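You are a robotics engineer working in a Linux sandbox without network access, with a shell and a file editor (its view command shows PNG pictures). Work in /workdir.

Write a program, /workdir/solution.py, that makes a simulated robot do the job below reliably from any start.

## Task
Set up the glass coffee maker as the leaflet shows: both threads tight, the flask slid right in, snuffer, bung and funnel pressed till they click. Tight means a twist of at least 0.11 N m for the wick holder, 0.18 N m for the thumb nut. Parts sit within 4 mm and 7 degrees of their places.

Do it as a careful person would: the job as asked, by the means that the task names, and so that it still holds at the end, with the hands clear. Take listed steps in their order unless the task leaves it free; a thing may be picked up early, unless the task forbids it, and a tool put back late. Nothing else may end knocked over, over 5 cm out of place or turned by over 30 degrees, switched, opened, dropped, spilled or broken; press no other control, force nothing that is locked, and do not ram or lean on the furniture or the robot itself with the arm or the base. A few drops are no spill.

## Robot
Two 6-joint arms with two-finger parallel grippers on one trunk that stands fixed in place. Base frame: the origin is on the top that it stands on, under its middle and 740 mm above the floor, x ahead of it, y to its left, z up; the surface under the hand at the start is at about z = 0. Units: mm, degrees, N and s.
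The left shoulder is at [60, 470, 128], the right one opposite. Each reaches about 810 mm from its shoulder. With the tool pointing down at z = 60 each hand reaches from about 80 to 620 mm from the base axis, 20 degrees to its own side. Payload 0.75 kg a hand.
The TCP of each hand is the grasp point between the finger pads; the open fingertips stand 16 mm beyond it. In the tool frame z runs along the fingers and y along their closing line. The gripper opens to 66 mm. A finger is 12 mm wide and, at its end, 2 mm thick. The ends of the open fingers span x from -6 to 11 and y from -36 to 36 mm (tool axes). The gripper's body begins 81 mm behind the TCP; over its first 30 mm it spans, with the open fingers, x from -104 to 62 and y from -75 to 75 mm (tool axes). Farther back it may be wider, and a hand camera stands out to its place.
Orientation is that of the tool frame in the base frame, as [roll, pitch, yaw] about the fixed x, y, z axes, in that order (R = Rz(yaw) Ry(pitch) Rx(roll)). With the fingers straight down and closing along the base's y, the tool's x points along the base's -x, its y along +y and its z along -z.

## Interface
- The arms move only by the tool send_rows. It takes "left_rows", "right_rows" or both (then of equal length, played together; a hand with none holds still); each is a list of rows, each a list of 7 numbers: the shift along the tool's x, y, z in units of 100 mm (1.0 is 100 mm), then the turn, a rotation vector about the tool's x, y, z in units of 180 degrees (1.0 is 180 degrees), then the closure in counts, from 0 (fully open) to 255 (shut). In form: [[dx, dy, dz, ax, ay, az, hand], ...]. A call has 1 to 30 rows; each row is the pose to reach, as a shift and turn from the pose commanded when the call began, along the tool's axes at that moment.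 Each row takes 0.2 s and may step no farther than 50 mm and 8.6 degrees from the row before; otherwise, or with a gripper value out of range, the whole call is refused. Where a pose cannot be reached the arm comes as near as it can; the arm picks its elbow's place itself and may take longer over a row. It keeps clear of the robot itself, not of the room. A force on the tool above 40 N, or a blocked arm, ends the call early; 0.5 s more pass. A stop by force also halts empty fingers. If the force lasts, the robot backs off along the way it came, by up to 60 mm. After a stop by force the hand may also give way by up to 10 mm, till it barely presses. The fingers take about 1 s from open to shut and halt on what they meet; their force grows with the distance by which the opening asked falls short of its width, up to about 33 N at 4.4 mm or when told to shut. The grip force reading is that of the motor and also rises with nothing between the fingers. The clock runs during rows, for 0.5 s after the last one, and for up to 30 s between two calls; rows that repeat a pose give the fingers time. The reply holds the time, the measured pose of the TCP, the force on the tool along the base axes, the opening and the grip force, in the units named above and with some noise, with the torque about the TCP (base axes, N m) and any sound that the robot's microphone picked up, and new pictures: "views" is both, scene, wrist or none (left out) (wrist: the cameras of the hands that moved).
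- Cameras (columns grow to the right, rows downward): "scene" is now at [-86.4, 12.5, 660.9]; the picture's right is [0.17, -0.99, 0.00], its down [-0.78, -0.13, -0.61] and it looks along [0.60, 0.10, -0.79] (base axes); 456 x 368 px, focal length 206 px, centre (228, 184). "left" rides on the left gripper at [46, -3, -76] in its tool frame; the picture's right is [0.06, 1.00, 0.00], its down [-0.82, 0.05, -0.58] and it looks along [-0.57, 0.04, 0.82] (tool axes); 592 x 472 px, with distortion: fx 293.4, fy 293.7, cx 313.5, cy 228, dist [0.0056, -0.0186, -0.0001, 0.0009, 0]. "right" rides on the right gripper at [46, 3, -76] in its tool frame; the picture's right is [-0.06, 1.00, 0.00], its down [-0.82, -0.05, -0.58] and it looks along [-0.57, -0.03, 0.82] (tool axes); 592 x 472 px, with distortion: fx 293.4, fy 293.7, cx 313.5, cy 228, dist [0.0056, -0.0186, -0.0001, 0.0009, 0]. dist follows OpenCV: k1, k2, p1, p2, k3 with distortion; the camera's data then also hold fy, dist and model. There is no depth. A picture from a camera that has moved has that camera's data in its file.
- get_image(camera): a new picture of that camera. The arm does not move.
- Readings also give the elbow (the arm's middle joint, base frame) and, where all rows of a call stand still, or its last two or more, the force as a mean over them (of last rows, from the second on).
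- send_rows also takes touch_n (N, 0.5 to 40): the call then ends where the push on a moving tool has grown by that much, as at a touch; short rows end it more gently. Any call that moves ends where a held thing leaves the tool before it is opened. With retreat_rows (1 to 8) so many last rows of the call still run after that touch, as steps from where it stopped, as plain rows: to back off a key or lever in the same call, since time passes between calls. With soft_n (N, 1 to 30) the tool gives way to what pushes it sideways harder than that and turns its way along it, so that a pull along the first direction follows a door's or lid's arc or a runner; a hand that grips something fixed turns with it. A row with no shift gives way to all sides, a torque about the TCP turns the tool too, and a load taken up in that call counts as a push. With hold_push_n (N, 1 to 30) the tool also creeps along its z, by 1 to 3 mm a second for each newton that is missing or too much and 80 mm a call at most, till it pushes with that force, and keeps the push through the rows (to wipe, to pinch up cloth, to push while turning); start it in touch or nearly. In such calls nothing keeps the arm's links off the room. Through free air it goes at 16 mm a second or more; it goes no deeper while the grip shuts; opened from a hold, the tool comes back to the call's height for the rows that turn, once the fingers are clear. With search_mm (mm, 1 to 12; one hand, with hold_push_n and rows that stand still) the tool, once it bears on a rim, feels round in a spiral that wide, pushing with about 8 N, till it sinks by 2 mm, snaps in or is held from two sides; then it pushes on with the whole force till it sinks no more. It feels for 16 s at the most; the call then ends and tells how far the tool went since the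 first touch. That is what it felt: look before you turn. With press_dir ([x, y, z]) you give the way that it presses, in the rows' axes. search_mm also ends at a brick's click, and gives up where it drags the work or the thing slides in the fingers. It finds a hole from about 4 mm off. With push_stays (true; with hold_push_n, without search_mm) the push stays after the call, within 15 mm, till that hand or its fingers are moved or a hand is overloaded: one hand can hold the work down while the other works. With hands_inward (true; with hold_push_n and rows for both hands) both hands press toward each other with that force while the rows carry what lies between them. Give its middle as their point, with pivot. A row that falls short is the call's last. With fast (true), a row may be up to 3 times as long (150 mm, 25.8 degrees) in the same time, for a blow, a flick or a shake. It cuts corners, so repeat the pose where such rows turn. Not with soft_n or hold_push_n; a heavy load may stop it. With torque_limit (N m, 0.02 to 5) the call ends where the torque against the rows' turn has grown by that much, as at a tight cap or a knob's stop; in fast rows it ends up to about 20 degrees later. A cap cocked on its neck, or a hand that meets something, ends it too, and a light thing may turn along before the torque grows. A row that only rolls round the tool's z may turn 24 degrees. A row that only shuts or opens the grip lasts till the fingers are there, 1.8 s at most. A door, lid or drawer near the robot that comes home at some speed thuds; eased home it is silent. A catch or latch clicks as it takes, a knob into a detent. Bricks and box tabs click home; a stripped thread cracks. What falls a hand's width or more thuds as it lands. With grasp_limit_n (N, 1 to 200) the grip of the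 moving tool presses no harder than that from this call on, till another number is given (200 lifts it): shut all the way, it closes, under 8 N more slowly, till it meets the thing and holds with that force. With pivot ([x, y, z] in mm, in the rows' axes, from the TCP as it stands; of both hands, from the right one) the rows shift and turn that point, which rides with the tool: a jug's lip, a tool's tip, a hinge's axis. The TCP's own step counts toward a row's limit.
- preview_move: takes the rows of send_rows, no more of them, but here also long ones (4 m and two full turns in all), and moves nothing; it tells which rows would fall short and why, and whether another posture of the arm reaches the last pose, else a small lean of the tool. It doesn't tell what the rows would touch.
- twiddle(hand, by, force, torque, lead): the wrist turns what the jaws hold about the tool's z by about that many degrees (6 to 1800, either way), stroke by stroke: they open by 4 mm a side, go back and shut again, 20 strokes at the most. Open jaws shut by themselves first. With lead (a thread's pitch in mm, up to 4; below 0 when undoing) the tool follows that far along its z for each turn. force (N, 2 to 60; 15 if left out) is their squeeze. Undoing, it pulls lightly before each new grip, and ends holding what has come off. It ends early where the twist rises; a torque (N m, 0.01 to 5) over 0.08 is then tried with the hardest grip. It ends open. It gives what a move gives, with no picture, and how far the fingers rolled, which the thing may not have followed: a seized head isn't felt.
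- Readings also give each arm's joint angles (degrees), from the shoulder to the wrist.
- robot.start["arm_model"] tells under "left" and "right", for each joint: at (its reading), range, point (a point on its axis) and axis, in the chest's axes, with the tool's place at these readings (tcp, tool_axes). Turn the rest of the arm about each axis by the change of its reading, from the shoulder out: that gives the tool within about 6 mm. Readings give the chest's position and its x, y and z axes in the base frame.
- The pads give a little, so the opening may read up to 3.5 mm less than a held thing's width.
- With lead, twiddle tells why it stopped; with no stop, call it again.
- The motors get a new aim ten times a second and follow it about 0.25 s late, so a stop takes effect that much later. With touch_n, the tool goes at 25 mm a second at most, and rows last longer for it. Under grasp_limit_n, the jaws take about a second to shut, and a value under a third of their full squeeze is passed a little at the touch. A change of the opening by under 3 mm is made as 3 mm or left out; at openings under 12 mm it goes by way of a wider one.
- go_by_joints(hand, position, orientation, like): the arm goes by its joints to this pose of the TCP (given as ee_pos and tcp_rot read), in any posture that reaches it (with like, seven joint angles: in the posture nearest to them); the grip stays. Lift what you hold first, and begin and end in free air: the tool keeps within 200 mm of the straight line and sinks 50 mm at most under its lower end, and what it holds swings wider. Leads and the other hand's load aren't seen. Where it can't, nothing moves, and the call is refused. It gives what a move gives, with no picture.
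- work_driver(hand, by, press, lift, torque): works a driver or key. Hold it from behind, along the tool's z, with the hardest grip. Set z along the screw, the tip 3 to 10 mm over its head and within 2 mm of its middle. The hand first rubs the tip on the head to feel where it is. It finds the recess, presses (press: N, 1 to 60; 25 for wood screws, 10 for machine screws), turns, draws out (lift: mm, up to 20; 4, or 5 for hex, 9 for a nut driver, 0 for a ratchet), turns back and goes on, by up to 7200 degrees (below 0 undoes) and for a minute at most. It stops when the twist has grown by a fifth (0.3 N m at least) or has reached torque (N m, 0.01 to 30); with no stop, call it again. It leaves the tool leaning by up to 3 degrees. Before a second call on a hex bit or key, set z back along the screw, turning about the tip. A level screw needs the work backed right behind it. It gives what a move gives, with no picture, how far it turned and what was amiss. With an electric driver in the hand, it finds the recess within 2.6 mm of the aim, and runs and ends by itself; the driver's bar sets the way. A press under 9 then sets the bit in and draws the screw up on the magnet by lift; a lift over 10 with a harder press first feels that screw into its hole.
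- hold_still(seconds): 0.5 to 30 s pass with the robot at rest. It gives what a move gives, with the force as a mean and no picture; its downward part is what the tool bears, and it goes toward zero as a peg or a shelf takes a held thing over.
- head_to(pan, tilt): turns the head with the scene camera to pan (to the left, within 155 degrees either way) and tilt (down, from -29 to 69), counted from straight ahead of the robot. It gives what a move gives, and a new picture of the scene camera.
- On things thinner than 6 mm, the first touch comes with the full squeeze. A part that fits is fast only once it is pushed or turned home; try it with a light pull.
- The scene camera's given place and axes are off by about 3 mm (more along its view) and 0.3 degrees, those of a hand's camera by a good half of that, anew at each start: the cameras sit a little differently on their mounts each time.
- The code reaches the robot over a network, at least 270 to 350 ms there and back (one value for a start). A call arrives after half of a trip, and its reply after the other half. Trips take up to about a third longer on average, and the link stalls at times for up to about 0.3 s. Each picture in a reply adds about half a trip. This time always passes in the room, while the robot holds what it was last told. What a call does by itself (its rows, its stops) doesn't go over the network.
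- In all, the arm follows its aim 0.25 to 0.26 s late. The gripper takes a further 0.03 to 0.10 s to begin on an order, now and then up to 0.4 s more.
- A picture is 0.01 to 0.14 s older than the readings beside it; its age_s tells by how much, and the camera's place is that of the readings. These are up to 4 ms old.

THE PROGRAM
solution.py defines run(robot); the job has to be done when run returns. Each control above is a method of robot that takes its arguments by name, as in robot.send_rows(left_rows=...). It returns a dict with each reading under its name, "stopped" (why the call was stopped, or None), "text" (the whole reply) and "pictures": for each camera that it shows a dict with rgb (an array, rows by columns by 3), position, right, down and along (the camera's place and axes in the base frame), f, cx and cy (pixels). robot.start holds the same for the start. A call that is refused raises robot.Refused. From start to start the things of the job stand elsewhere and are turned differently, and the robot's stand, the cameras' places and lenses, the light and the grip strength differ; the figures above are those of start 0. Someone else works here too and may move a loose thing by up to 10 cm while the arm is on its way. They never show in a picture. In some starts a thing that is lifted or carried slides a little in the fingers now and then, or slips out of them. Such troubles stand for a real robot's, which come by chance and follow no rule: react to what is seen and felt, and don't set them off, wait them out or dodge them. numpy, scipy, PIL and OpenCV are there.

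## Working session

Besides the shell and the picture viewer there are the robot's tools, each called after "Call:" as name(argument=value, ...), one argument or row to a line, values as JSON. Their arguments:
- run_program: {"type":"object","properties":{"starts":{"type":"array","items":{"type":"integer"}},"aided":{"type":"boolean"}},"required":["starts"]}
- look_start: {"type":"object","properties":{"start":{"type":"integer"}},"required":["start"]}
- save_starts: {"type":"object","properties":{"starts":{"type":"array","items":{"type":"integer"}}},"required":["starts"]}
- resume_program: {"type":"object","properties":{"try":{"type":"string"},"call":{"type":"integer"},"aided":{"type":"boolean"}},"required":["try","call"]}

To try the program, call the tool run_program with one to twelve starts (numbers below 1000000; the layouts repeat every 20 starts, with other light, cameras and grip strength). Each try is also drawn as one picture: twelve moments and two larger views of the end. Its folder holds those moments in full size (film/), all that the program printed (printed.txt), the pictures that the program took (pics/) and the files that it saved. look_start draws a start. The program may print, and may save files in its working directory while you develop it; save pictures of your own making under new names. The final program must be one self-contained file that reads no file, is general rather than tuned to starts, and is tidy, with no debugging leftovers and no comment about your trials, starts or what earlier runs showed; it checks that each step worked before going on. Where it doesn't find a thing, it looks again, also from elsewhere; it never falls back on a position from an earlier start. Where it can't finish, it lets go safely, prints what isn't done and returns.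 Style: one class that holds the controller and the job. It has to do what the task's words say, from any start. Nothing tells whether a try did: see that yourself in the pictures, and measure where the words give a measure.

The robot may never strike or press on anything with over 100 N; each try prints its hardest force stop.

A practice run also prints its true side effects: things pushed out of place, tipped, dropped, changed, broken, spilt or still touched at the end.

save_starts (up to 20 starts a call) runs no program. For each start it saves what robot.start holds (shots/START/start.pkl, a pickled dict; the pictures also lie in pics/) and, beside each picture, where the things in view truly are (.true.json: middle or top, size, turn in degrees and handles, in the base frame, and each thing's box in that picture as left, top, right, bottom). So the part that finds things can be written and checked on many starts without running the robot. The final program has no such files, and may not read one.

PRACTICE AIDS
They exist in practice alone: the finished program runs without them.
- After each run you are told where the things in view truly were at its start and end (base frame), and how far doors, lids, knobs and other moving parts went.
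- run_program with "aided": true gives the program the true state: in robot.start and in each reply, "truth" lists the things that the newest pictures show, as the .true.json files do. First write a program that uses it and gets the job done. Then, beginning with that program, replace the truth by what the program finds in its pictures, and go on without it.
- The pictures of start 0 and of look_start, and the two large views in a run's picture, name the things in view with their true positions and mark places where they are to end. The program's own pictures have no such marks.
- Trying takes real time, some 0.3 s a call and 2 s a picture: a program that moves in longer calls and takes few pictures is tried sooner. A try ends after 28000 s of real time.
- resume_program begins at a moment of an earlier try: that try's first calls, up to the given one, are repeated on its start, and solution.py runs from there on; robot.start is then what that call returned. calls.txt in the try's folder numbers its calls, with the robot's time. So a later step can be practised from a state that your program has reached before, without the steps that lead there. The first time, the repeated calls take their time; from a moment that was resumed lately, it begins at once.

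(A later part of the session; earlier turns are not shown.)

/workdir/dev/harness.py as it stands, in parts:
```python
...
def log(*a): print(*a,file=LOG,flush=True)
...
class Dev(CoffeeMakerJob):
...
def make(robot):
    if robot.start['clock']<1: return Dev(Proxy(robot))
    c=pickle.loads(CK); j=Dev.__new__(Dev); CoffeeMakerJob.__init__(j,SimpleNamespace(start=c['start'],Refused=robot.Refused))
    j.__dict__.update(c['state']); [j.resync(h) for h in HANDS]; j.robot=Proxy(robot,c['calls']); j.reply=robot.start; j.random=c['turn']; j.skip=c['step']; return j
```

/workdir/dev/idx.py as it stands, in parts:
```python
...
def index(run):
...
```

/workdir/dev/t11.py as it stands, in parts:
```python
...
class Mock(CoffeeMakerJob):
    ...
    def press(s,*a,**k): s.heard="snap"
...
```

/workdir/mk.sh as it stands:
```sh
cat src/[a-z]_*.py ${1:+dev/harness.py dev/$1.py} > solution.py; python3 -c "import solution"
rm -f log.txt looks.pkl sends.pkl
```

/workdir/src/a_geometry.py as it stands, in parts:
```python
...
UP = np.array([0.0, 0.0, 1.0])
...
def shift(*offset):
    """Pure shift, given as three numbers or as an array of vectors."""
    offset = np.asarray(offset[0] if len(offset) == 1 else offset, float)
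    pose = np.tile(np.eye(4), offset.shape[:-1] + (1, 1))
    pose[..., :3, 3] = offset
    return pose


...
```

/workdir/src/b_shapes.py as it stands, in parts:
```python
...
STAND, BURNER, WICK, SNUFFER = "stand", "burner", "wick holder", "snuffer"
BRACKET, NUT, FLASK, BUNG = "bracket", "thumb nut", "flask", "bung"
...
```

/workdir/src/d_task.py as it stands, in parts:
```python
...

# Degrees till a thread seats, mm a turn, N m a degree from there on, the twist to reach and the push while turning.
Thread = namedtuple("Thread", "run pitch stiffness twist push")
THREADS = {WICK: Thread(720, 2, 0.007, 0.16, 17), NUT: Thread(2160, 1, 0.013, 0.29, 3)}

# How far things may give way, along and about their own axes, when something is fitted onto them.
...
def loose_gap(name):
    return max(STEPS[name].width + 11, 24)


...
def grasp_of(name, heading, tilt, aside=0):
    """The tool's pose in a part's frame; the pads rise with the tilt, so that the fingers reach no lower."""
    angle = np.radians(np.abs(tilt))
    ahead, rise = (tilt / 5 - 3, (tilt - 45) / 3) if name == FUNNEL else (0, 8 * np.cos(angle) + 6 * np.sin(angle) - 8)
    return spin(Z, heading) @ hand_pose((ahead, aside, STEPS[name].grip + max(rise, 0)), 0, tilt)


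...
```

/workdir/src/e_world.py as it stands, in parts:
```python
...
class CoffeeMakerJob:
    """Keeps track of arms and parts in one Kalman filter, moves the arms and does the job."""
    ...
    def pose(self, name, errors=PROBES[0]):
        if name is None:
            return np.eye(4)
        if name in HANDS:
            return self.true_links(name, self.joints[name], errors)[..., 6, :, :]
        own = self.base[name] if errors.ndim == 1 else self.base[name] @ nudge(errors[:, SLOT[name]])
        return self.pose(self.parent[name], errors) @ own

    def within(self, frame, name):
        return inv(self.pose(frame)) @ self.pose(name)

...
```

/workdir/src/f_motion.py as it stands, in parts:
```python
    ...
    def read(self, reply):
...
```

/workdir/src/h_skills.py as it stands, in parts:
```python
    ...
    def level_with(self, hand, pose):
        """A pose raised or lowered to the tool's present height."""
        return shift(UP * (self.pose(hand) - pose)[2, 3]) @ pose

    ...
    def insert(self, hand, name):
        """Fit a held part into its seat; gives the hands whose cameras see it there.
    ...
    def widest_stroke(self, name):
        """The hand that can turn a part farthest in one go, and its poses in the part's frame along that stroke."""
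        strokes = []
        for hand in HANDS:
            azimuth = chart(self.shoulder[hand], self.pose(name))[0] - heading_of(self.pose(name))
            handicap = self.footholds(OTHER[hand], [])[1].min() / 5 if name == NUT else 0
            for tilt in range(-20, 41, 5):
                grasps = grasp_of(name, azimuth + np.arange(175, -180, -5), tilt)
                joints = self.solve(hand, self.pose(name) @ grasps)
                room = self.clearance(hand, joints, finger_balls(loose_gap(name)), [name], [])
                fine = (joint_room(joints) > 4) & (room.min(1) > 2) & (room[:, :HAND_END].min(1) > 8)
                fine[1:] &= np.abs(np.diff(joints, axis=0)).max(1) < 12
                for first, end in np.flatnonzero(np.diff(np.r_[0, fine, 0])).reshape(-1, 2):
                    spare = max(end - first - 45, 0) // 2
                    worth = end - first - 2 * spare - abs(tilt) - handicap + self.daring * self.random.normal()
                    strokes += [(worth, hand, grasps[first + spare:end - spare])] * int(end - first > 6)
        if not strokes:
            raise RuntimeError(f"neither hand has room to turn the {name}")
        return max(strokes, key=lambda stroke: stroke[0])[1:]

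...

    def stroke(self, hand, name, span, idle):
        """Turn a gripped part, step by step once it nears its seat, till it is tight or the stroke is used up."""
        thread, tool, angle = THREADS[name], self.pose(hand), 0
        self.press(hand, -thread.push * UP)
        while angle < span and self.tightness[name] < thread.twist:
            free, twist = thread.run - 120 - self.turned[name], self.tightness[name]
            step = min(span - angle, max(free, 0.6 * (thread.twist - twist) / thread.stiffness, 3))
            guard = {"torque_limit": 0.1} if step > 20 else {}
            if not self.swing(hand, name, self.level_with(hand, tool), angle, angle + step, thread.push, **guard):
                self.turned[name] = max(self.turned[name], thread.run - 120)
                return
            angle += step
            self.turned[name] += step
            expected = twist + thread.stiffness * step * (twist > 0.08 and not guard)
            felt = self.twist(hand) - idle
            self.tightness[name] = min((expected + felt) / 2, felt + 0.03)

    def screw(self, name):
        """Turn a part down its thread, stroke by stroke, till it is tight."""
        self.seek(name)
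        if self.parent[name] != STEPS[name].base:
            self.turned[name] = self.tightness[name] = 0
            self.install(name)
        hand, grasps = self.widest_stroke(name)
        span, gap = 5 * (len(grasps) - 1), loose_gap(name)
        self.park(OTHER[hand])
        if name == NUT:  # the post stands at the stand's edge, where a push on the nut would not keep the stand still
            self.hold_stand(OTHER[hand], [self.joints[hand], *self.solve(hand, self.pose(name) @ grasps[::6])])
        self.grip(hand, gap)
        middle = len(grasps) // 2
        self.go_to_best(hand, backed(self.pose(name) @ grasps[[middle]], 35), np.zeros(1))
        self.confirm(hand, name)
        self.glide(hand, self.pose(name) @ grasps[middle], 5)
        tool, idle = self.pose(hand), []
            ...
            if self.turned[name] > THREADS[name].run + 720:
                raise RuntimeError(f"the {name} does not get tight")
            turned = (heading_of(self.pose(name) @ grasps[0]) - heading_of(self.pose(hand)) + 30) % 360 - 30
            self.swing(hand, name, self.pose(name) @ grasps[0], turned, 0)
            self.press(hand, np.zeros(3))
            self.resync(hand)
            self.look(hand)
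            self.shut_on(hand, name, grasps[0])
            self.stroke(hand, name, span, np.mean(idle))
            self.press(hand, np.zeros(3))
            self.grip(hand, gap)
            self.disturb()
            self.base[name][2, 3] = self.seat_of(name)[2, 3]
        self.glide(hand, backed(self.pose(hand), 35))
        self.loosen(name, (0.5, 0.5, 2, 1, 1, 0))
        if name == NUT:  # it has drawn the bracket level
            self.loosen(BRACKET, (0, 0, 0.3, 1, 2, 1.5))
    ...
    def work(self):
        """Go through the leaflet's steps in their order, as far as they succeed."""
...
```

```bash
cd /workdir && python3 - <<'E'
import sys; sys.path.insert(0,'dev'); from ed import sub
sub('d_task','''# Degrees till a thread seats, mm a turn, N m a degree from there on, the twist to reach and the push while turning.
Thread = namedtuple("Thread", "run pitch stiffness twist push")
THREADS = {WICK: Thread(720, 2, 0.007, 0.16, 17), NUT: Thread(2160, 1, 0.013, 0.29, 3)}
''','''# Degrees till a thread seats, mm a turn, the twist to reach, the push while turning and how much higher to grip for it.
Thread = namedtuple("Thread", "run pitch twist push rise")
THREADS = {WICK: Thread(720, 2, 0.13, 8, 2), NUT: Thread(2160, 1, 0.27, 3, 0)}
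NUT_STIFFNESS = 0.013
''')
sub('h_skills','''                grasps = grasp_of(name, azimuth + np.arange(175, -180, -5), tilt)
''','''                grasps = shift(THREADS[name].rise * UP) @ grasp_of(name, azimuth + np.arange(175, -180, -5), tilt)
''')
s=open('src/h_skills.py').read()
a=s.index('    def stroke(self'); b=s.index('    def screw(self')
s=s[:a]+'''    def turn_wick(self, hand, grasps, idle):
        """One stroke with the gripped wick holder; the burner turns along at a twist that grows with the push.

        Under a hard push the fingers slide down toward the burner, so that is kept for short strokes at the end.
        """
        thread, tool, span = THREADS[WICK], self.pose(hand), 5 * (len(grasps) - 1)
        seated = self.turned[WICK] > thread.run
        push = self.random.uniform(15, 21) if seated else thread.push
        span = min(span, max(thread.run + 30 - self.turned[WICK], 30))
        self.press(hand, -thread.push * UP)
        if self.swing(hand, WICK, tool, 0, span, push):
            self.turned[WICK] += span
            if seated and (self.within(WICK, hand) - grasps[0])[2, 3] > -5:
                self.tightness[WICK] += (self.twist(hand) - idle - self.tightness[WICK]) / 2

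    def turn_nut(self, hand, grasps, idle):
        """One stroke with the gripped nut, step by step once it nears its seat, so that it is not stripped."""
        thread, tool, span, angle = THREADS[NUT], self.pose(hand), 5 * (len(grasps) - 1), 0
        self.press(hand, -thread.push * UP)
        while angle < span and self.tightness[NUT] < thread.twist:
            free, twist = thread.run - 120 - self.turned[NUT], self.tightness[NUT]
            step = min(span - angle, max(free, 0.6 * (thread.twist - twist) / NUT_STIFFNESS, 3))
            guard = {"torque_limit": 0.1} if step > 20 else {}
            if not self.swing(hand, NUT, self.level_with(hand, tool), angle, angle + step, thread.push, **guard):
                self.turned[NUT] = max(self.turned[NUT], thread.run - 120)
                return
            angle += step
            self.turned[NUT] += step
            expected = twist + NUT_STIFFNESS * step * (twist > 0.08 and not guard)
            felt = self.twist(hand) - idle
            self.tightness[NUT] = min((expected + felt) / 2, felt + 0.03)

'''+s[b:]
open('src/h_skills.py','w').write(s)
sub('h_skills','''        span, gap = 5 * (len(grasps) - 1), loose_gap(name)
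''','''        stroke, gap = {WICK: self.turn_wick, NUT: self.turn_nut}[name], loose_gap(name)
''')
sub('h_skills','''            self.stroke(hand, name, span, np.mean(idle))''','''            stroke(hand, grasps, np.mean(idle))''')
E
cat > dev/m4.py <<'E'

STOP=('screw',WICK)
class W(Dev):
    def turn_wick(self,hand,grasps,idle):
        a=lambda: self.robot.truth[BURNER]['yaw']-self.robot.truth[WICK]['yaw']
        z0=(self.within(WICK,hand)-grasps[0])[2,3]; t0=self.turned[WICK]
        self.a0=getattr(self,'a0',a()); s=self.swing; rec={}
        def swing(h,n,tool,st,end,push=0,**o): rec['p']=push; return s(h,n,tool,st,end,push,**o)
        self.swing=swing; Dev.turn_wick(self,hand,grasps,idle); del self.swing
        log(f"WICK before {(a()-self.a0)%360:.0f} hand {t0:.0f}>{self.turned[WICK]:.0f} push {rec['p']:.0f} z {z0:.1f} {(self.within(WICK,hand)-grasps[0])[2,3]:.1f} felt {CoffeeMakerJob.twist(self,hand)-idle:.2f} tight {self.tightness[WICK]:.2f}")
def run(robot):
    j=make(robot); j.__class__=W
    try: j.work()
    except SystemExit: pass
    except RuntimeError as e: print(e)
    except Exception: print(traceback.format_exc(limit=-2))
    log(f"WICK end {(j.robot.truth[BURNER]['yaw']-j.robot.truth[WICK]['yaw']-j.a0)%360:.0f}")
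E
sh mk.sh m4; grep -n "twist\|stroke" dev/t11.py | head
```

```text
14:    def twist(s,h): return max(0,s.turned[s.cur]-THREADS[s.cur].run)*THREADS[s.cur].stiffness if s.opening[h]==0 else 0
33:    def widest_stroke(s,n):
34:        h,g=CoffeeMakerJob.widest_stroke(s,n); s.out.append(f'span{5*len(g)-5}'); return h,g
```

Call:
run_program(
  starts=[0,1,5,7,8,9,19,12,13,10],
  aided=true,
)

```text
start 0: the program ran to its end; ended at 830 s after 342 calls; force stops 0; side effects: none; picture: runs/052_start0/film.png
truly, at the start (base frame, mm): coffee maker stand middle [453.0, 55.0, 104.0], turned 81.0 degrees; spirit burner middle [502.0, -86.0, 18.0], turned 71.0 degrees; flask bracket middle [481.0, -243.0, 10.0], turned 75.0 degrees; coffee flask middle [527.0, 266.0, 63.0], turned 58.0 degrees; filter rod middle [384.0, 361.0, 75.0], turned 69.0 degrees; funnel lid middle [590.0, 402.0, 17.0], turned 74.0 degrees; wick holder middle [579.0, -5.0, 14.0], turned 120.0 degrees; snuffer cap middle [588.0, -217.0, 9.0], turned 84.0 degrees; thumb nut middle [452.0, -352.0, 12.0], turned 68.0 degrees; rubber bung middle [569.0, 77.0, 12.0], turned 67.0 degrees; glass funnel middle [355.0, 286.0, 127.0], turned 69.0 degrees; leaflet middle [174.0, -92.0, 133.0], turned 92.0 degrees; funnel holder middle [362.0, 315.0, 65.0], turned 69.0 degrees
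truly, at the end (base frame, mm): coffee maker stand middle [454.0, 55.0, 104.0], turned 81.0 degrees; spirit burner middle [456.0, 70.0, 24.0], turned 102.0 degrees; flask bracket middle [481.0, -243.0, 10.0], turned 75.0 degrees; coffee flask middle [527.0, 266.0, 63.0], turned 58.0 degrees; funnel lid middle [590.0, 402.0, 17.0], turned 74.0 degrees; wick holder middle [456.0, 70.0, 46.0], turned 100.0 degrees; snuffer cap middle [588.0, -217.0, 9.0], turned 84.0 degrees; thumb nut middle [452.0, -352.0, 12.0], turned 68.0 degrees; rubber bung middle [569.0, 77.0, 12.0], turned 67.0 degrees; glass funnel middle [355.0, 286.0, 127.0], turned 69.0 degrees; funnel holder middle [362.0, 315.0, 65.0], turned 69.0 degrees; leaflet middle [174.0, -92.0, 133.0], turned 92.0 degrees
[42] install (burner): the burner is not where it was
burn@11 wick@92 screw@164

start 1: the program ran to its end; ended at 434 s after 180 calls; force stops 0; side effects: none; picture: runs/052_start1/film.png
truly, at the start (base frame, mm): coffee maker stand middle [221.0, -12.0, 104.0], turned 94.0 degrees; spirit burner middle [297.0, -221.0, 18.0], turned 106.0 degrees; flask bracket middle [101.0, -177.0, 10.0], turned 104.0 degrees; coffee flask middle [233.0, 204.0, 63.0], turned 69.0 degrees; filter rod middle [100.0, 288.0, 75.0], turned 57.0 degrees; funnel lid middle [243.0, 323.0, 17.0], turned 119.0 degrees; wick holder middle [354.0, 8.0, 14.0], turned 67.0 degrees; snuffer cap middle [257.0, -321.0, 9.0], turned 61.0 degrees; thumb nut middle [168.0, -379.0, 12.0], turned 70.0 degrees; rubber bung middle [351.0, 95.0, 12.0], turned 110.0 degrees; glass funnel middle [56.0, 221.0, 127.0], turned 57.0 degrees; funnel holder middle [70.0, 248.0, 65.0], turned 57.0 degrees
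truly, at the end (base frame, mm): coffee maker stand middle [221.0, -12.0, 104.0], turned 94.0 degrees; spirit burner middle [219.0, 3.0, 24.0], turned -145.0 degrees; flask bracket middle [101.0, -177.0, 10.0], turned 104.0 degrees; coffee flask middle [233.0, 204.0, 63.0], turned 69.0 degrees; filter rod middle [100.0, 288.0, 75.0], turned 57.0 degrees; funnel lid middle [243.0, 323.0, 17.0], turned 119.0 degrees; wick holder middle [219.0, 3.0, 46.0], turned 36.0 degrees; snuffer cap middle [257.0, -321.0, 9.0], turned 61.0 degrees; thumb nut middle [168.0, -379.0, 12.0], turned 70.0 degrees; rubber bung middle [351.0, 95.0, 12.0], turned 110.0 degrees; glass funnel middle [56.0, 221.0, 127.0], turned 57.0 degrees; funnel holder middle [70.0, 248.0, 65.0], turned 57.0 degrees; leaflet middle [-205.0, 25.0, 133.0], turned 96.0 degrees
burn@11 wick@67 screw@107

start 5: the program ran to its end; ended at 483 s after 191 calls; force stops 0; side effects: none; picture: runs/052_start5/film.png
truly, at the start (base frame, mm): coffee maker stand middle [191.0, 31.0, 104.0], turned 77.0 degrees; spirit burner middle [157.0, -135.0, 18.0], turned 64.0 degrees; flask bracket middle [159.0, -255.0, 10.0], turned 65.0 degrees; coffee flask middle [337.0, 207.0, 63.0], turned 99.0 degrees; filter rod middle [172.0, 324.0, 75.0], turned 56.0 degrees; funnel lid middle [336.0, 353.0, 17.0], turned 65.0 degrees; wick holder middle [325.0, -195.0, 14.0], turned 65.0 degrees; snuffer cap middle [363.0, -261.0, 9.0], turned 90.0 degrees; thumb nut middle [235.0, -413.0, 12.0], turned 70.0 degrees; rubber bung middle [308.0, 14.0, 12.0], turned 84.0 degrees; glass funnel middle [127.0, 258.0, 127.0], turned 56.0 degrees; funnel holder middle [140.0, 285.0, 65.0], turned 56.0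 degrees
truly, at the end (base frame, mm): coffee maker stand middle [191.0, 31.0, 104.0], turned 77.0 degrees; spirit burner middle [194.0, 46.0, 24.0], turned -174.0 degrees; flask bracket middle [159.0, -255.0, 10.0], turned 65.0 degrees; coffee flask middle [337.0, 207.0, 63.0], turned 99.0 degrees; filter rod middle [172.0, 324.0, 75.0], turned 56.0 degrees; funnel lid middle [336.0, 353.0, 17.0], turned 65.0 degrees; wick holder middle [194.0, 46.0, 46.0], turned 100.0 degrees; rubber bung middle [308.0, 14.0, 12.0], turned 84.0 degrees; glass funnel middle [127.0, 258.0, 127.0], turned 56.0 degrees; funnel holder middle [140.0, 285.0, 65.0], turned 56.0 degrees; leaflet middle [-176.0, -1.0, 133.0], turned 89.0 degrees
burn@11 wick@52 screw@99

start 7: the program ran to its end; ended at 741 s after 344 calls; force stops 0; side effects: none; picture: runs/052_start7/film.png
truly, at the start (base frame, mm): coffee maker stand middle [148.0, 30.0, 104.0], turned 95.0 degrees; spirit burner middle [302.0, -220.0, 18.0], turned 62.0 degrees; flask bracket middle [97.0, -297.0, 10.0], turned 108.0 degrees; coffee flask middle [292.0, 222.0, 63.0], turned 105.0 degrees; filter rod middle [102.0, 282.0, 75.0], turned 120.0 degrees; funnel lid middle [291.0, 359.0, 17.0], turned 95.0 degrees; wick holder middle [372.0, 19.0, 14.0], turned 65.0 degrees; snuffer cap middle [387.0, -231.0, 9.0], turned 76.0 degrees; thumb nut middle [307.0, -339.0, 12.0], turned 99.0 degrees; rubber bung middle [308.0, 27.0, 12.0], turned 69.0 degrees; glass funnel middle [142.0, 212.0, 127.0], turned 120.0 degrees; funnel holder middle [124.0, 236.0, 65.0], turned 120.0 degrees
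truly, at the end (base frame, mm): coffee maker stand middle [148.0, 30.0, 104.0], turned 95.0 degrees; spirit burner middle [146.0, 46.0, 24.0], turned 69.0 degrees; flask bracket middle [97.0, -297.0, 10.0], turned 108.0 degrees; coffee flask middle [292.0, 222.0, 63.0], turned 105.0 degrees; filter rod middle [102.0, 282.0, 75.0], turned 120.0 degrees; funnel lid middle [291.0, 359.0, 17.0], turned 95.0 degrees; wick holder middle [146.0, 46.0, 46.0], turned -6.0 degrees; snuffer cap middle [387.0, -231.0, 9.0], turned 76.0 degrees; thumb nut middle [307.0, -339.0, 12.0], turned 99.0 degrees; rubber bung middle [308.0, 27.0, 12.0], turned 69.0 degrees; glass funnel middle [142.0, 212.0, 127.0], turned 120.0 degrees; funnel holder middle [124.0, 236.0, 65.0], turned 120.0 degrees; leaflet middle [-202.0, -86.0, 133.0], turned 103.0 degrees
burn@11 wick@51 screw@93

start 8: the program ran to its end; ended at 437 s after 175 calls; force stops 0; side effects: none; picture: runs/052_start8/film.png
truly, at the start (base frame, mm): coffee maker stand middle [161.0, -62.0, 104.0], turned 97.0 degrees; spirit burner middle [297.0, -263.0, 18.0], turned 88.0 degrees; flask bracket middle [83.0, -257.0, 10.0], turned 119.0 degrees; coffee flask middle [177.0, 122.0, 63.0], turned 79.0 degrees; filter rod middle [63.0, 293.0, 75.0], turned 90.0 degrees; funnel lid middle [268.0, 313.0, 17.0], turned 114.0 degrees; wick holder middle [230.0, -251.0, 14.0], turned 93.0 degrees; snuffer cap middle [186.0, -210.0, 9.0], turned 109.0 degrees; thumb nut middle [329.0, -404.0, 12.0], turned 73.0 degrees; rubber bung middle [290.0, 71.0, 12.0], turned 97.0 degrees; glass funnel middle [63.0, 213.0, 127.0], turned 90.0 degrees
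truly, at the end (base frame, mm): coffee maker stand middle [161.0, -62.0, 104.0], turned 97.0 degrees; spirit burner middle [159.0, -48.0, 24.0], turned 91.0 degrees; flask bracket middle [83.0, -257.0, 10.0], turned 119.0 degrees; coffee flask middle [177.0, 122.0, 63.0], turned 79.0 degrees; filter rod middle [63.0, 293.0, 75.0], turned 90.0 degrees; funnel lid middle [268.0, 313.0, 17.0], turned 114.0 degrees; wick holder middle [159.0, -48.0, 46.0], turned -173.0 degrees; snuffer cap middle [186.0, -210.0, 9.0], turned 109.0 degrees; thumb nut middle [329.0, -404.0, 12.0], turned 73.0 degrees; rubber bung middle [290.0, 71.0, 12.0], turned 97.0 degrees; glass funnel middle [63.0, 213.0, 127.0], turned 90.0 degrees; funnel holder middle [59.0, 243.0, 65.0], turned 90.0 degrees; leaflet middle [-186.0, -116.0, 133.0], turned 82.0 degrees
burn@13 wick@54 screw@96

start 9: the program ran to its end; ended at 567 s after 242 calls; force stops 0; side effects: none; picture: runs/052_start9/film.png
truly, at the start (base frame, mm): coffee maker stand middle [201.0, -10.0, 104.0], turned 83.0 degrees; spirit burner middle [309.0, -216.0, 18.0], turned 76.0 degrees; flask bracket middle [193.0, -228.0, 10.0], turned 71.0 degrees; coffee flask middle [231.0, 193.0, 63.0], turned 110.0 degrees; filter rod middle [34.0, 308.0, 75.0], turned 109.0 degrees; funnel lid middle [360.0, 212.0, 17.0], turned 86.0 degrees; wick holder middle [346.0, -16.0, 14.0], turned 82.0 degrees; snuffer cap middle [369.0, -272.0, 9.0], turned 96.0 degrees; thumb nut middle [175.0, -351.0, 12.0], turned 92.0 degrees; rubber bung middle [341.0, 62.0, 12.0], turned 70.0 degrees; glass funnel middle [60.0, 233.0, 127.0], turned 109.0 degrees; funnel holder middle [46.0, 260.0, 65.0], turned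 109.0 degrees
truly, at the end (base frame, mm): coffee maker stand middle [201.0, -10.0, 104.0], turned 82.0 degrees; spirit burner middle [203.0, 6.0, 24.0], turned -37.0 degrees; flask bracket middle [193.0, -228.0, 10.0], turned 71.0 degrees; coffee flask middle [231.0, 193.0, 63.0], turned 110.0 degrees; filter rod middle [34.0, 308.0, 75.0], turned 109.0 degrees; funnel lid middle [360.0, 212.0, 17.0], turned 86.0 degrees; wick holder middle [203.0, 6.0, 46.0], turned 19.0 degrees; thumb nut middle [175.0, -351.0, 12.0], turned 92.0 degrees; rubber bung middle [341.0, 62.0, 12.0], turned 70.0 degrees; glass funnel middle [60.0, 233.0, 127.0], turned 109.0 degrees; funnel holder middle [46.0, 260.0, 65.0], turned 109.0 degrees; leaflet middle [-202.0, 50.0, 133.0], turned 98.0 degrees
burn@16 wick@59 screw@99

start 19: the program ran to its end; ended at 546 s after 240 calls; force stops 0; side effects: none; picture: runs/052_start19/film.png
truly, at the start (base frame, mm): coffee maker stand middle [151.0, -50.0, 104.0], turned 72.0 degrees; spirit burner middle [259.0, -195.0, 18.0], turned 115.0 degrees; flask bracket middle [59.0, -242.0, 10.0], turned 59.0 degrees; coffee flask middle [265.0, 195.0, 63.0], turned 66.0 degrees; filter rod middle [35.0, 252.0, 75.0], turned 67.0 degrees; funnel lid middle [182.0, 334.0, 17.0], turned 98.0 degrees; wick holder middle [287.0, -87.0, 14.0], turned 100.0 degrees; snuffer cap middle [162.0, -279.0, 9.0], turned 126.0 degrees; thumb nut middle [164.0, -360.0, 12.0], turned 89.0 degrees; rubber bung middle [276.0, 89.0, 12.0], turned 91.0 degrees; glass funnel middle [3.0, 178.0, 127.0], turned 67.0 degrees
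truly, at the end (base frame, mm): coffee maker stand middle [180.0, 45.0, 104.0], turned 71.0 degrees; spirit burner middle [184.0, 60.0, 24.0], turned -26.0 degrees; flask bracket middle [59.0, -242.0, 10.0], turned 59.0 degrees; coffee flask middle [265.0, 195.0, 63.0], turned 66.0 degrees; filter rod middle [35.0, 252.0, 75.0], turned 67.0 degrees; funnel lid middle [182.0, 334.0, 17.0], turned 98.0 degrees; wick holder middle [184.0, 60.0, 46.0], turned -150.0 degrees; snuffer cap middle [162.0, -279.0, 9.0], turned 126.0 degrees; thumb nut middle [164.0, -360.0, 12.0], turned 89.0 degrees; rubber bung middle [276.0, 89.0, 12.0], turned 91.0 degrees; glass funnel middle [3.0, 178.0, 127.0], turned 67.0 degrees; funnel holder middle [11.0, 207.0, 65.0], turned 67.0 degrees
burn@11 wick@50 screw@97

start 12: the program ran to its end; ended at 504 s after 222 calls; force stops 0; side effects: none; picture: runs/052_start12/film.png
truly, at the start (base frame, mm): coffee maker stand middle [192.0, -45.0, 104.0], turned 84.0 degrees; spirit burner middle [332.0, -189.0, 18.0], turned 120.0 degrees; flask bracket middle [133.0, -276.0, 10.0], turned 105.0 degrees; coffee flask middle [349.0, 192.0, 63.0], turned 82.0 degrees; filter rod middle [177.0, 205.0, 75.0], turned 53.0 degrees; funnel lid middle [307.0, 334.0, 17.0], turned 59.0 degrees; wick holder middle [228.0, -232.0, 14.0], turned 117.0 degrees; snuffer cap middle [218.0, -187.0, 9.0], turned 90.0 degrees; thumb nut middle [277.0, -396.0, 12.0], turned 102.0 degrees; rubber bung middle [288.0, 92.0, 12.0], turned 60.0 degrees; glass funnel middle [129.0, 141.0, 127.0], turned 53.0 degrees
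truly, at the end (base frame, mm): coffee maker stand middle [192.0, -45.0, 104.0], turned 84.0 degrees; spirit burner middle [192.0, -29.0, 24.0], turned 37.0 degrees; flask bracket middle [133.0, -276.0, 10.0], turned 105.0 degrees; coffee flask middle [349.0, 192.0, 63.0], turned 82.0 degrees; filter rod middle [177.0, 205.0, 75.0], turned 53.0 degrees; funnel lid middle [307.0, 334.0, 17.0], turned 59.0 degrees; wick holder middle [192.0, -29.0, 46.0], turned 22.0 degrees; snuffer cap middle [218.0, -187.0, 9.0], turned 90.0 degrees; thumb nut middle [277.0, -396.0, 12.0], turned 102.0 degrees; rubber bung middle [288.0, 92.0, 12.0], turned 60.0 degrees; glass funnel middle [129.0, 141.0, 127.0], turned 53.0 degrees; funnel holder middle [143.0, 168.0, 65.0], turned 53.0 degrees; leaflet middle [-160.0, 93.0, 133.0], turned 90.0 degrees
[15] install (burner): the burner is not where it was
burn@11 wick@64 screw@108

start 13: the program ran to its end; ended at 433 s after 178 calls; force stops 0; side effects: none; picture: runs/052_start13/film.png
truly, at the start (base frame, mm): coffee maker stand middle [145.0, 32.0, 104.0], turned 71.0 degrees; spirit burner middle [251.0, -133.0, 18.0], turned 102.0 degrees; flask bracket middle [239.0, -300.0, 10.0], turned 64.0 degrees; coffee flask middle [186.0, 222.0, 63.0], turned 79.0 degrees; filter rod middle [39.0, 309.0, 75.0], turned 78.0 degrees; funnel lid middle [305.0, 333.0, 17.0], turned 93.0 degrees; wick holder middle [361.0, -90.0, 14.0], turned 128.0 degrees; snuffer cap middle [346.0, -184.0, 9.0], turned 110.0 degrees; thumb nut middle [186.0, -432.0, 12.0], turned 98.0 degrees; rubber bung middle [281.0, 133.0, 12.0], turned 72.0 degrees; glass funnel middle [22.0, 231.0, 127.0], turned 78.0 degrees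; funnel holder middle [24.0, 261.0, 65.0], turned 78.0 degrees
truly, at the end (base frame, mm): coffee maker stand middle [145.0, 32.0, 104.0], turned 71.0 degrees; spirit burner middle [149.0, 46.0, 24.0], turned -17.0 degrees; flask bracket middle [239.0, -300.0, 10.0], turned 64.0 degrees; coffee flask middle [123.0, 196.0, 63.0], turned 84.0 degrees; filter rod middle [39.0, 309.0, 75.0], turned 78.0 degrees; funnel lid middle [305.0, 333.0, 17.0], turned 93.0 degrees; wick holder middle [149.0, 46.0, 46.0], turned -82.0 degrees; thumb nut middle [186.0, -432.0, 12.0], turned 98.0 degrees; rubber bung middle [281.0, 133.0, 12.0], turned 72.0 degrees; glass funnel middle [22.0, 231.0, 127.0], turned 78.0 degrees; funnel holder middle [24.0, 261.0, 65.0], turned 78.0 degrees; leaflet middle [-193.0, 48.0, 133.0], turned 94.0 degrees
burn@11 wick@48 screw@89

start 10: the program ran to its end; ended at 945 s after 481 calls; force stops 0; side effects: none; picture: runs/052_start10/film.png
truly, at the start (base frame, mm): coffee maker stand middle [422.0, 31.0, 104.0], turned 109.0 degrees; spirit burner middle [575.0, -164.0, 18.0], turned 100.0 degrees; flask bracket middle [359.0, -173.0, 10.0], turned 100.0 degrees; coffee flask middle [534.0, 243.0, 63.0], turned 93.0 degrees; filter rod middle [394.0, 312.0, 75.0], turned 112.0 degrees; funnel lid middle [479.0, 431.0, 17.0], turned 93.0 degrees; wick holder middle [603.0, 41.0, 14.0], turned 86.0 degrees; snuffer cap middle [590.0, -272.0, 9.0], turned 119.0 degrees; thumb nut middle [496.0, -313.0, 12.0], turned 55.0 degrees; rubber bung middle [575.0, 129.0, 12.0], turned 112.0 degrees; glass funnel middle [424.0, 237.0, 127.0], turned 112.0 degrees; leaflet middle [198.0, 154.0, 133.0], turned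 92.0 degrees; funnel holder middle [409.0, 264.0, 65.0], turned 112.0 degrees
truly, at the end (base frame, mm): coffee maker stand middle [421.0, 31.0, 104.0], turned 109.0 degrees; spirit burner middle [416.0, 45.0, 24.0], turned -172.0 degrees; flask bracket middle [359.0, -173.0, 10.0], turned 100.0 degrees; coffee flask middle [534.0, 243.0, 63.0], turned 93.0 degrees; filter rod middle [394.0, 312.0, 75.0], turned 112.0 degrees; funnel lid middle [479.0, 431.0, 17.0], turned 93.0 degrees; wick holder middle [416.0, 45.0, 46.0], turned -125.0 degrees; thumb nut middle [496.0, -313.0, 12.0], turned 55.0 degrees; rubber bung middle [575.0, 129.0, 12.0], turned 112.0 degrees; glass funnel middle [424.0, 237.0, 127.0], turned 112.0 degrees; funnel holder middle [409.0, 264.0, 65.0], turned 112.0 degrees; leaflet middle [198.0, 154.0, 133.0], turned 92.0 degrees
burn@11 wick@84 screw@124
```

```bash
cd /workdir; for s in 0 1 5 7 8 9 19 12 13 10; do echo "-- $s $(grep -c '^WICK' runs/052_start$s/log.txt)"; grep '^WICK' runs/052_start$s/log.txt | sed 's/WICK //' | awk -v n=$(grep -c '^WICK' runs/052_start$s/log.txt) 'NR<=2||NR>n-8'; done
```

```text
-- 0 18
before 54 hand 0>55 push 8 z 0.7 0.7 felt 0.01 tight 0.00
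before 108 hand 55>110 push 8 z -0.5 -0.6 felt 0.01 tight 0.00
before 239 hand 550>605 push 8 z 3.9 3.3 felt -0.02 tight 0.00
before 294 hand 605>660 push 8 z -0.8 -2.1 felt -0.02 tight 0.00
before 346 hand 660>715 push 8 z 0.0 -1.0 felt 0.08 tight 0.00
before 358 hand 715>750 push 8 z -2.7 -3.9 felt 0.13 tight 0.00
before 358 hand 750>780 push 20 z -0.6 -6.4 felt 0.25 tight 0.00
before 359 hand 780>810 push 19 z 3.3 -3.9 felt 0.22 tight 0.11
before 359 hand 810>840 push 15 z 1.3 -2.2 felt 0.24 tight 0.18
end 358
-- 1 8
before 138 hand 0>140 push 8 z 0.4 -0.5 felt 0.02 tight 0.00
before 276 hand 140>280 push 8 z 0.3 -0.9 felt 0.01 tight 0.00
before 55 hand 280>420 push 8 z 0.3 -1.3 felt 0.07 tight 0.00
before 195 hand 420>560 push 8 z -0.3 -1.0 felt 0.06 tight 0.00
before 334 hand 560>700 push 8 z 0.2 -1.0 felt 0.03 tight 0.00
before 2 hand 700>750 push 8 z 0.0 -1.3 felt 0.12 tight 0.00
before 3 hand 750>780 push 19 z 1.0 -4.1 felt 0.27 tight 0.14
end 2
-- 5 9
before 123 hand 0>125 push 8 z -1.1 -1.9 felt 0.03 tight 0.00
before 246 hand 125>250 push 8 z 0.6 -0.2 felt 0.04 tight 0.00
before 9 hand 250>375 push 8 z -0.3 -1.3 felt 0.02 tight 0.00
before 133 hand 375>500 push 8 z 1.4 0.7 felt 0.03 tight 0.00
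before 257 hand 500>625 push 8 z -0.2 -0.6 felt 0.00 tight 0.00
before 348 hand 625>750 push 8 z -0.6 -2.2 felt 0.07 tight 0.00
before 0 hand 750>780 push 16 z 0.7 -4.6 felt 0.15 tight 0.08
before 1 hand 780>810 push 16 z 2.5 -2.1 felt 0.20 tight 0.14
end 0
-- 7 26
before 34 hand 0>35 push 8 z 0.8 0.5 felt 0.02 tight 0.00
before 68 hand 35>70 push 8 z 1.0 0.6 felt -0.02 tight 0.00
before 296 hand 630>665 push 8 z 0.7 -0.3 felt 0.00 tight 0.00
before 331 hand 665>700 push 8 z 0.4 0.1 felt -0.04 tight 0.00
before 0 hand 700>735 push 8 z 0.3 -0.5 felt 0.05 tight 0.00
before 0 hand 735>765 push 21 z -0.7 -6.9 felt 0.21 tight 0.00
before 0 hand 765>795 push 19 z -0.8 -7.4 felt 0.17 tight 0.00
before 0 hand 795>825 push 19 z 0.5 -3.2 felt 0.24 tight 0.12
before 359 hand 825>855 push 18 z 1.3 -1.7 felt 0.15 tight 0.14
end 0
-- 8 9
before 124 hand 0>125 push 8 z 0.4 -0.4 felt -0.02 tight 0.00
before 248 hand 125>250 push 8 z -0.8 -1.7 felt 0.01 tight 0.00
before 11 hand 250>375 push 8 z -1.1 -1.8 felt 0.01 tight 0.00
before 134 hand 375>500 push 8 z 0.3 -0.7 felt 0.03 tight 0.00
before 258 hand 500>625 push 8 z -0.4 -1.4 felt 0.05 tight 0.00
before 350 hand 625>750 push 8 z 0.1 -0.7 felt 0.11 tight 0.00
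before 1 hand 750>780 push 16 z 0.1 -4.3 felt 0.16 tight 0.08
before 1 hand 780>810 push 18 z 0.4 -4.2 felt 0.21 tight 0.15
end 0
-- 9 16
before 123 hand 0>125 push 8 z -0.9 -1.6 felt 0.02 tight 0.00
before 246 hand 125>250 push 8 z 0.7 -0.2 felt 0.03 tight 0.00
before 0 hand 810>840 push 21 z -0.6 -7.1 felt 0.29 tight 0.00
before 359 hand 840>870 push 21 z 0.1 -7.2 felt 0.17 tight 0.00
before 359 hand 870>900 push 15 z -0.7 -3.5 felt 0.22 tight 0.11
before 0 hand 900>930 push 20 z -0.9 -7.0 felt 0.18 tight 0.11
before 359 hand 930>960 push 18 z -0.4 -7.0 felt 0.24 tight 0.11
before 359 hand 960>990 push 21 z 0.3 -7.1 felt 0.21 tight 0.11
before 0 hand 990>1020 push 16 z -0.1 -3.4 felt 0.21 tight 0.16
end 359
-- 19 15
before 124 hand 0>125 push 8 z 0.1 -0.9 felt 0.06 tight 0.00
before 247 hand 125>250 push 8 z 2.4 0.8 felt 0.04 tight 0.00
before 0 hand 780>810 push 18 z -0.4 -5.6 felt 0.20 tight 0.00
before 0 hand 810>840 push 19 z -1.2 -7.6 felt 0.27 tight 0.00
before 0 hand 840>870 push 18 z 1.1 -5.1 felt 0.25 tight 0.00
before 0 hand 870>900 push 19 z 1.6 -7.5 felt 0.20 tight 0.00
before 0 hand 900>930 push 21 z 0.3 -7.6 felt 0.21 tight 0.00
before 0 hand 930>960 push 16 z -0.0 -4.9 felt 0.22 tight 0.11
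before 0 hand 960>990 push 15 z -0.9 -4.3 felt 0.24 tight 0.17
end 0
-- 12 12
before 124 hand 0>125 push 8 z -0.8 -1.6 felt 0.00 tight 0.00
before 247 hand 125>250 push 8 z -0.8 -1.6 felt 0.03 tight 0.00
before 258 hand 500>625 push 8 z -0.8 -1.6 felt 0.03 tight 0.00
before 346 hand 625>750 push 8 z 0.4 -0.4 felt 0.10 tight 0.00
before 355 hand 750>780 push 19 z -0.9 -7.3 felt 0.15 tight 0.00
before 0 hand 780>810 push 18 z -0.9 -6.0 felt 0.25 tight 0.00
before 0 hand 810>840 push 19 z -0.1 -5.4 felt 0.23 tight 0.00
before 0 hand 840>870 push 16 z 1.0 -2.3 felt 0.23 tight 0.11
before 1 hand 870>900 push 18 z -0.2 -4.7 felt 0.23 tight 0.17
end 0
-- 13 9
before 122 hand 0>125 push 8 z -0.6 -1.6 felt -0.01 tight 0.00
before 246 hand 125>250 push 8 z -1.1 -2.1 felt -0.01 tight 0.00
before 9 hand 250>375 push 8 z 0.8 0.1 felt 0.03 tight 0.00
before 134 hand 375>500 push 8 z 0.9 0.0 felt -0.01 tight 0.00
before 258 hand 500>625 push 8 z -0.9 -1.5 felt -0.01 tight 0.00
before 351 hand 625>750 push 8 z -0.1 -0.5 felt 0.11 tight 0.00
before 0 hand 750>780 push 17 z 0.8 -4.8 felt 0.17 tight 0.09
before 0 hand 780>810 push 18 z 2.7 -3.7 felt 0.28 tight 0.18
end 0
-- 10 36
before 30 hand 0>30 push 8 z 0.3 -0.6 felt -0.06 tight 0.00
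before 59 hand 30>60 push 8 z 0.5 -0.2 felt 0.05 tight 0.00
before 1 hand 840>870 push 19 z 1.8 -5.6 felt 0.25 tight 0.00
before 0 hand 870>900 push 19 z -1.6 -5.3 felt 0.22 tight 0.00
before 0 hand 900>930 push 19 z 2.0 -5.0 felt 0.34 tight 0.00
before 1 hand 930>960 push 17 z 0.3 -5.5 felt 0.27 tight 0.00
before 0 hand 960>990 push 19 z -0.7 -5.3 felt 0.40 tight 0.00
before 1 hand 990>1020 push 16 z 0.7 -3.7 felt 0.19 tight 0.10
before 0 hand 1020>1050 push 16 z 0.8 -2.5 felt 0.34 tight 0.22
end 1
```

```bash
cd /workdir && grep -h "heard" runs/052_start*/log.txt | sort | uniq -c; python3 - <<'E'
import sys; sys.path.insert(0,'dev'); from ed import sub
sub('h_skills','''        push = self.random.uniform(15, 21) if seated else thread.push
''','''        push = self.random.uniform(13, 18) if seated else thread.push
''')
sub('h_skills','''        if self.swing(hand, WICK, tool, 0, span, push):
            self.turned[WICK] += span
            if seated and (self.within(WICK, hand) - grasps[0])[2, 3] > -5:
                self.tightness[WICK] += (self.twist(hand) - idle - self.tightness[WICK]) / 2
''','''        self.swing(hand, WICK, tool, 0, span, push)
        self.turned[WICK] += span
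        if seated and (self.within(WICK, hand) - grasps[0])[2, 3] > -5:
            self.tightness[WICK] += (self.twist(hand) - idle - self.tightness[WICK]) / 2
''')
sub('h_skills','''max(self.turned[NUT], thread.run - 120)''','''max(self.turned[NUT] + 10, thread.run - 120)''')
sub('h_skills','''        while self.tightness[name] < THREADS[name].twist:
            if self.turned[name] > THREADS[name].run + 720:
''','''        limit = max(self.turned[name], THREADS[name].run) + 540
        while self.tightness[name] < THREADS[name].twist:
            if self.turned[name] > limit:
''')
E
sed -i 's/\*THREADS\[s.cur\].stiffness/*0.013/' dev/t11.py
sh mk.sh m3; cat src/g_survey.py; cat dev/t11.py | head -60
```

```text
    # ---------------------------------------------------------- searching

    def park(self, hand):
        """Raise a hand over its own side of the table."""
        inward = -np.sign(self.shoulder[hand][1])
        poses = unchart(self.shoulder[hand], np.array([(inward * azimuth, radius, 280, 0, 0, 20)
                                                       for azimuth in (10, 30) for radius in (330, 400)]))
        if norm(self.pose(hand)[:3, 3] - poses[:, :3, 3]).min() > 40:
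            self.go_to_best(hand, poses, self.trouble(hand, poses[:, None]) + np.arange(len(poses)))

    def peer(self, hand, point, distance, elevation, across=np.zeros(3), partner=None):
        """Give a hand's camera a free view of a point from about this far and high, and across a direction."""
        headings, tilts = np.mgrid[-180:180:15, -45:76:10].reshape(2, -1)
        lens, poses, costs = self.base[LENS[hand]], [], []
        for stretch in (1, 1.25, 1.6):
            sightline = carry(lens, np.outer(np.linspace(0, stretch * distance, 21), unit(np.array([0, -0.28, 1]))))
            tools = shift(point) @ spin(Z, headings) @ spin(Y, 180 - tilts) @ shift(-sightline[-1])
            rays = unit(moved(tools, lens[:3, 3]) - point)
            riders = np.vstack([self.riders(hand), np.c_[sightline[2:15], np.zeros(13)]])
            poses.append(tools)
            costs.append(self.trouble(hand, tools[:, None], riders=riders, partner=partner) + 30 * (stretch - 1)
                         + np.abs(np.degrees(np.arcsin(rays[:, 2])) - elevation) / 3 + 25 * (rays @ across) ** 2
                         + norm((self.solve(hand, tools) - self.joints[hand]) * JOINT_EFFORT) / 30)
        self.go_to_best(hand, np.vstack(poses), np.concatenate(costs))
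        return self.look(hand)

    def overlook(self, point, distance):
        """Look down at a point with a hand, as a rule the nearer one."""
        hand = "left" if point[1] > 10 * self.daring * self.random.normal() else "right"
        self.park(OTHER[hand])
        self.grip(hand, WIDEST)
        return self.peer(hand, point, distance, 70)

    def haunts(self, name):
        """Points at which to look for a thing: where it was, where the head may see it, then all of the table."""
        for hand in HANDS:
            self.park(hand)
        view, shape = self.look("scene"), self.shape_of(name)
        guesses = sorted(self.candidates(view, shape, view.reach), key=lambda guess: -guess[0])
        poses = [self.pose(name)] * bool(self.pose(name)[2, 3] > -100) + [pose for _, pose in guesses[:4]]
        spots = [anchor_of(name, pose) for pose in poses + (self.seats(name) if name in self.tumbled else [])]
        sweep = self.table_points(60)
        sweep = sweep[np.min([norm(sweep - shoulder * [1, 1, 0]) for shoulder in self.shoulder.values()], 0) > 130]
        return np.array(spots + sorted(sweep, key=lambda spot: norm(spot - (spots or sweep)[0])))

    def seek(self, name):
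        """Make sure that a thing's place is known; how one lies that has tumbled is settled from close by."""
        if self.known(name):
            return
        root = next(lost for lost in self.lost if name in self.family(lost))
        if self.daring and root in LEANS:
            self.tumbled.add(root)
        spots = self.haunts(root)
        while len(spots) and not self.known(name):
            spot, spots = spots[0], spots[1:]
            with suppress(RuntimeError):
                view = self.overlook(spot, 380 - spot[2] if self.lost & {STAND, FLASK, FUNNEL, RACK} else 280)
                ahead = carry(inv(self.pose(view.camera)), spots[:, None] + 25 * np.vstack([np.eye(3), -np.eye(2, 3)]))
                spots = spots[~(cells_of(view, ahead)[1] & (norm(ahead) < reach_for(view, root))).all(1)]
                if root in self.tumbled - self.lost and self.parent[root] is None:
                    self.lost.add(root)
                    self.overlook(anchor_of(root, self.pose(root)), 140 + SPAN[root])
        if not self.known(name):
            raise RuntimeError(f"the {name} is nowhere to be seen")

    def survey(self, camera):
        """Take in the table with the head's camera, the arms out of the way."""
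        self.read(self.robot.head_to(pan=0, tilt=66))
        self.put(LENS[camera], None, lens_pose(self.reply["pictures"][camera]), (3, 3, 5, 0.3, 0.3, 0.3))
        for hand in HANDS:
            self.park(hand)
        view = self.view(camera)
        self.survey_table(view)
        self.find(view)
        for hand in HANDS:
            self.fit_fingers(hand)

    def calibrate(self, name):
        """Let both hands' cameras look at one thing and all round it, which tells how their arms truly stand."""
        for hand in HANDS:
            self.seek(name)
            self.park(OTHER[hand])
            self.peer(hand, self.pose(name)[:3, 3], 380, 60)
exec(open('dev/tsurvey.py').read()); exec(open('dev/fake.py').read())
import os,re
class Mock(CoffeeMakerJob):
    def look(s,c): return SimpleNamespace(seen=list(THINGS),absent=[])
    def press(s,*a,**k): s.heard="snap"
    def allow_slip(s,*a): pass
    def doubt_at_nose(s,n):
        h=s.parent[n]; return .1*unit((s.pose(n)-s.pose(LENS[h]))[:3,3]*[1,1,0]+1e-3)
    def shut_on(s,h,n,g):
        s.robot.width[h]=STEPS[n].width; CoffeeMakerJob.shut_on(s,h,n,g); s.robot.width[h]=0 if s.mode=='screw' else s.robot.width[h]
    def grip(s,h,o):
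        if o: s.robot.width[h]=0
        CoffeeMakerJob.grip(s,h,o)
    def twist(s,h): return max(0,s.turned[s.cur]-THREADS[s.cur].run)*0.013 if s.opening[h]==0 else 0
    def go_to_best(s,h,p,c):
        b=CoffeeMakerJob.go_to_best(s,h,p,c); f=sys._getframe(1).f_code.co_name
        if f!='park':
            ch=chart(s.shoulder[h],p[b]); e=''
            if f=='peer': r=s.pose(LENS[h])[:3,3]-sys._getframe(1).f_locals['point']; e=f" d{norm(r):.0f} el{np.degrees(np.arcsin(r[2]/norm(r))):.0f}"
            s.out.append(f"{f[:4]} {h[0]} t{ch[5]:.0f} c{c[b]:.0f}{e}")
        return b
    def lose(s,n):
        CoffeeMakerJob.lose(s,n); P=s.pose(n); l=min(LEANS[n],key=lambda l:abs(l-lean_of(P))); d=P[:3,2]
        s.out.append(f'DOWN {P[:2,3].round()} lean {lean_of(P):.0f}')
        s.base[n]=resting(n,shift(P[:3,3])@(spin(Z,heading_of(P)) if l==0 else spin(Z,np.degrees(np.arctan2(d[1],d[0])))@spin(Y,l))); s.lost.discard(n)
    def persist(s,a,n):
        def b(n):
            try: a(n)
            except RuntimeError as e:
                import traceback; raise RuntimeError(str(e)+' in '+'/'.join(f.name for f in traceback.extract_tb(e.__traceback__)[2:]))
        b.__name__=a.__name__
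        if not CoffeeMakerJob.persist(s,b,n): raise RuntimeError('gave up '+n)
    def widest_stroke(s,n):
        h,g=CoffeeMakerJob.widest_stroke(s,n); s.out.append(f'span{5*len(g)-5}'); return h,g
Kin.hold_still=lambda s,**a:dict(s.r); Kin.Refused=KeyError
def setup(k):
    r=Kin(k); j=Mock(r); j.out=[]
    j.put(LENS['scene'],None,lens_pose(r.start['pictures']['scene']),np.ones(6)); j.survey_table(j.view('scene',r.start['pictures']['scene']))
    j.sides={17:(-660,560),0:(-575,660),4:(-575,660),10:(-575,660)}.get(k%20,(-600,600))
    for h in HANDS: j.bias[SLOT[h,'flex']]=0
    for n,T in layout(k).items():
        if n in THINGS and n not in IN_RACK: j.put(n,None,T,np.ones(6))
    j.lost=set(); return r,j
if __name__=='__main__':
  for k in map(int,sys.argv[1:]):
    r,j=setup(k); t0=time.time(); print('== layout',k)
    try:
        for n in STEPS:
            j.cur=n; j.out=[]; c0=r.r['clock']; t1=time.time(); j.mode='put'; j.persist(j.install,n)
            if n in THREADS: j.mode='screw'; j.persist(j.screw,n)
            (os.environ.get('V') or any(int(c)>55 for c in re.findall(r' c(\d+)',' '.join(j.out))) or any(int(c)<60 for c in re.findall(r'span(\d+)',' '.join(j.out))) or not any(o.startswith('peer') for o in j.out)) and print(f"  {n[:7]:8}{r.r['clock']-c0:4.0f}s {time.time()-t1:3.0f}cpu",' | '.join(j.out),flush=True)
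    except RuntimeError as e: print('FAIL',e,j.out)
    print('total',round(r.r['clock']),r.calls,round(time.time()-t0))
```

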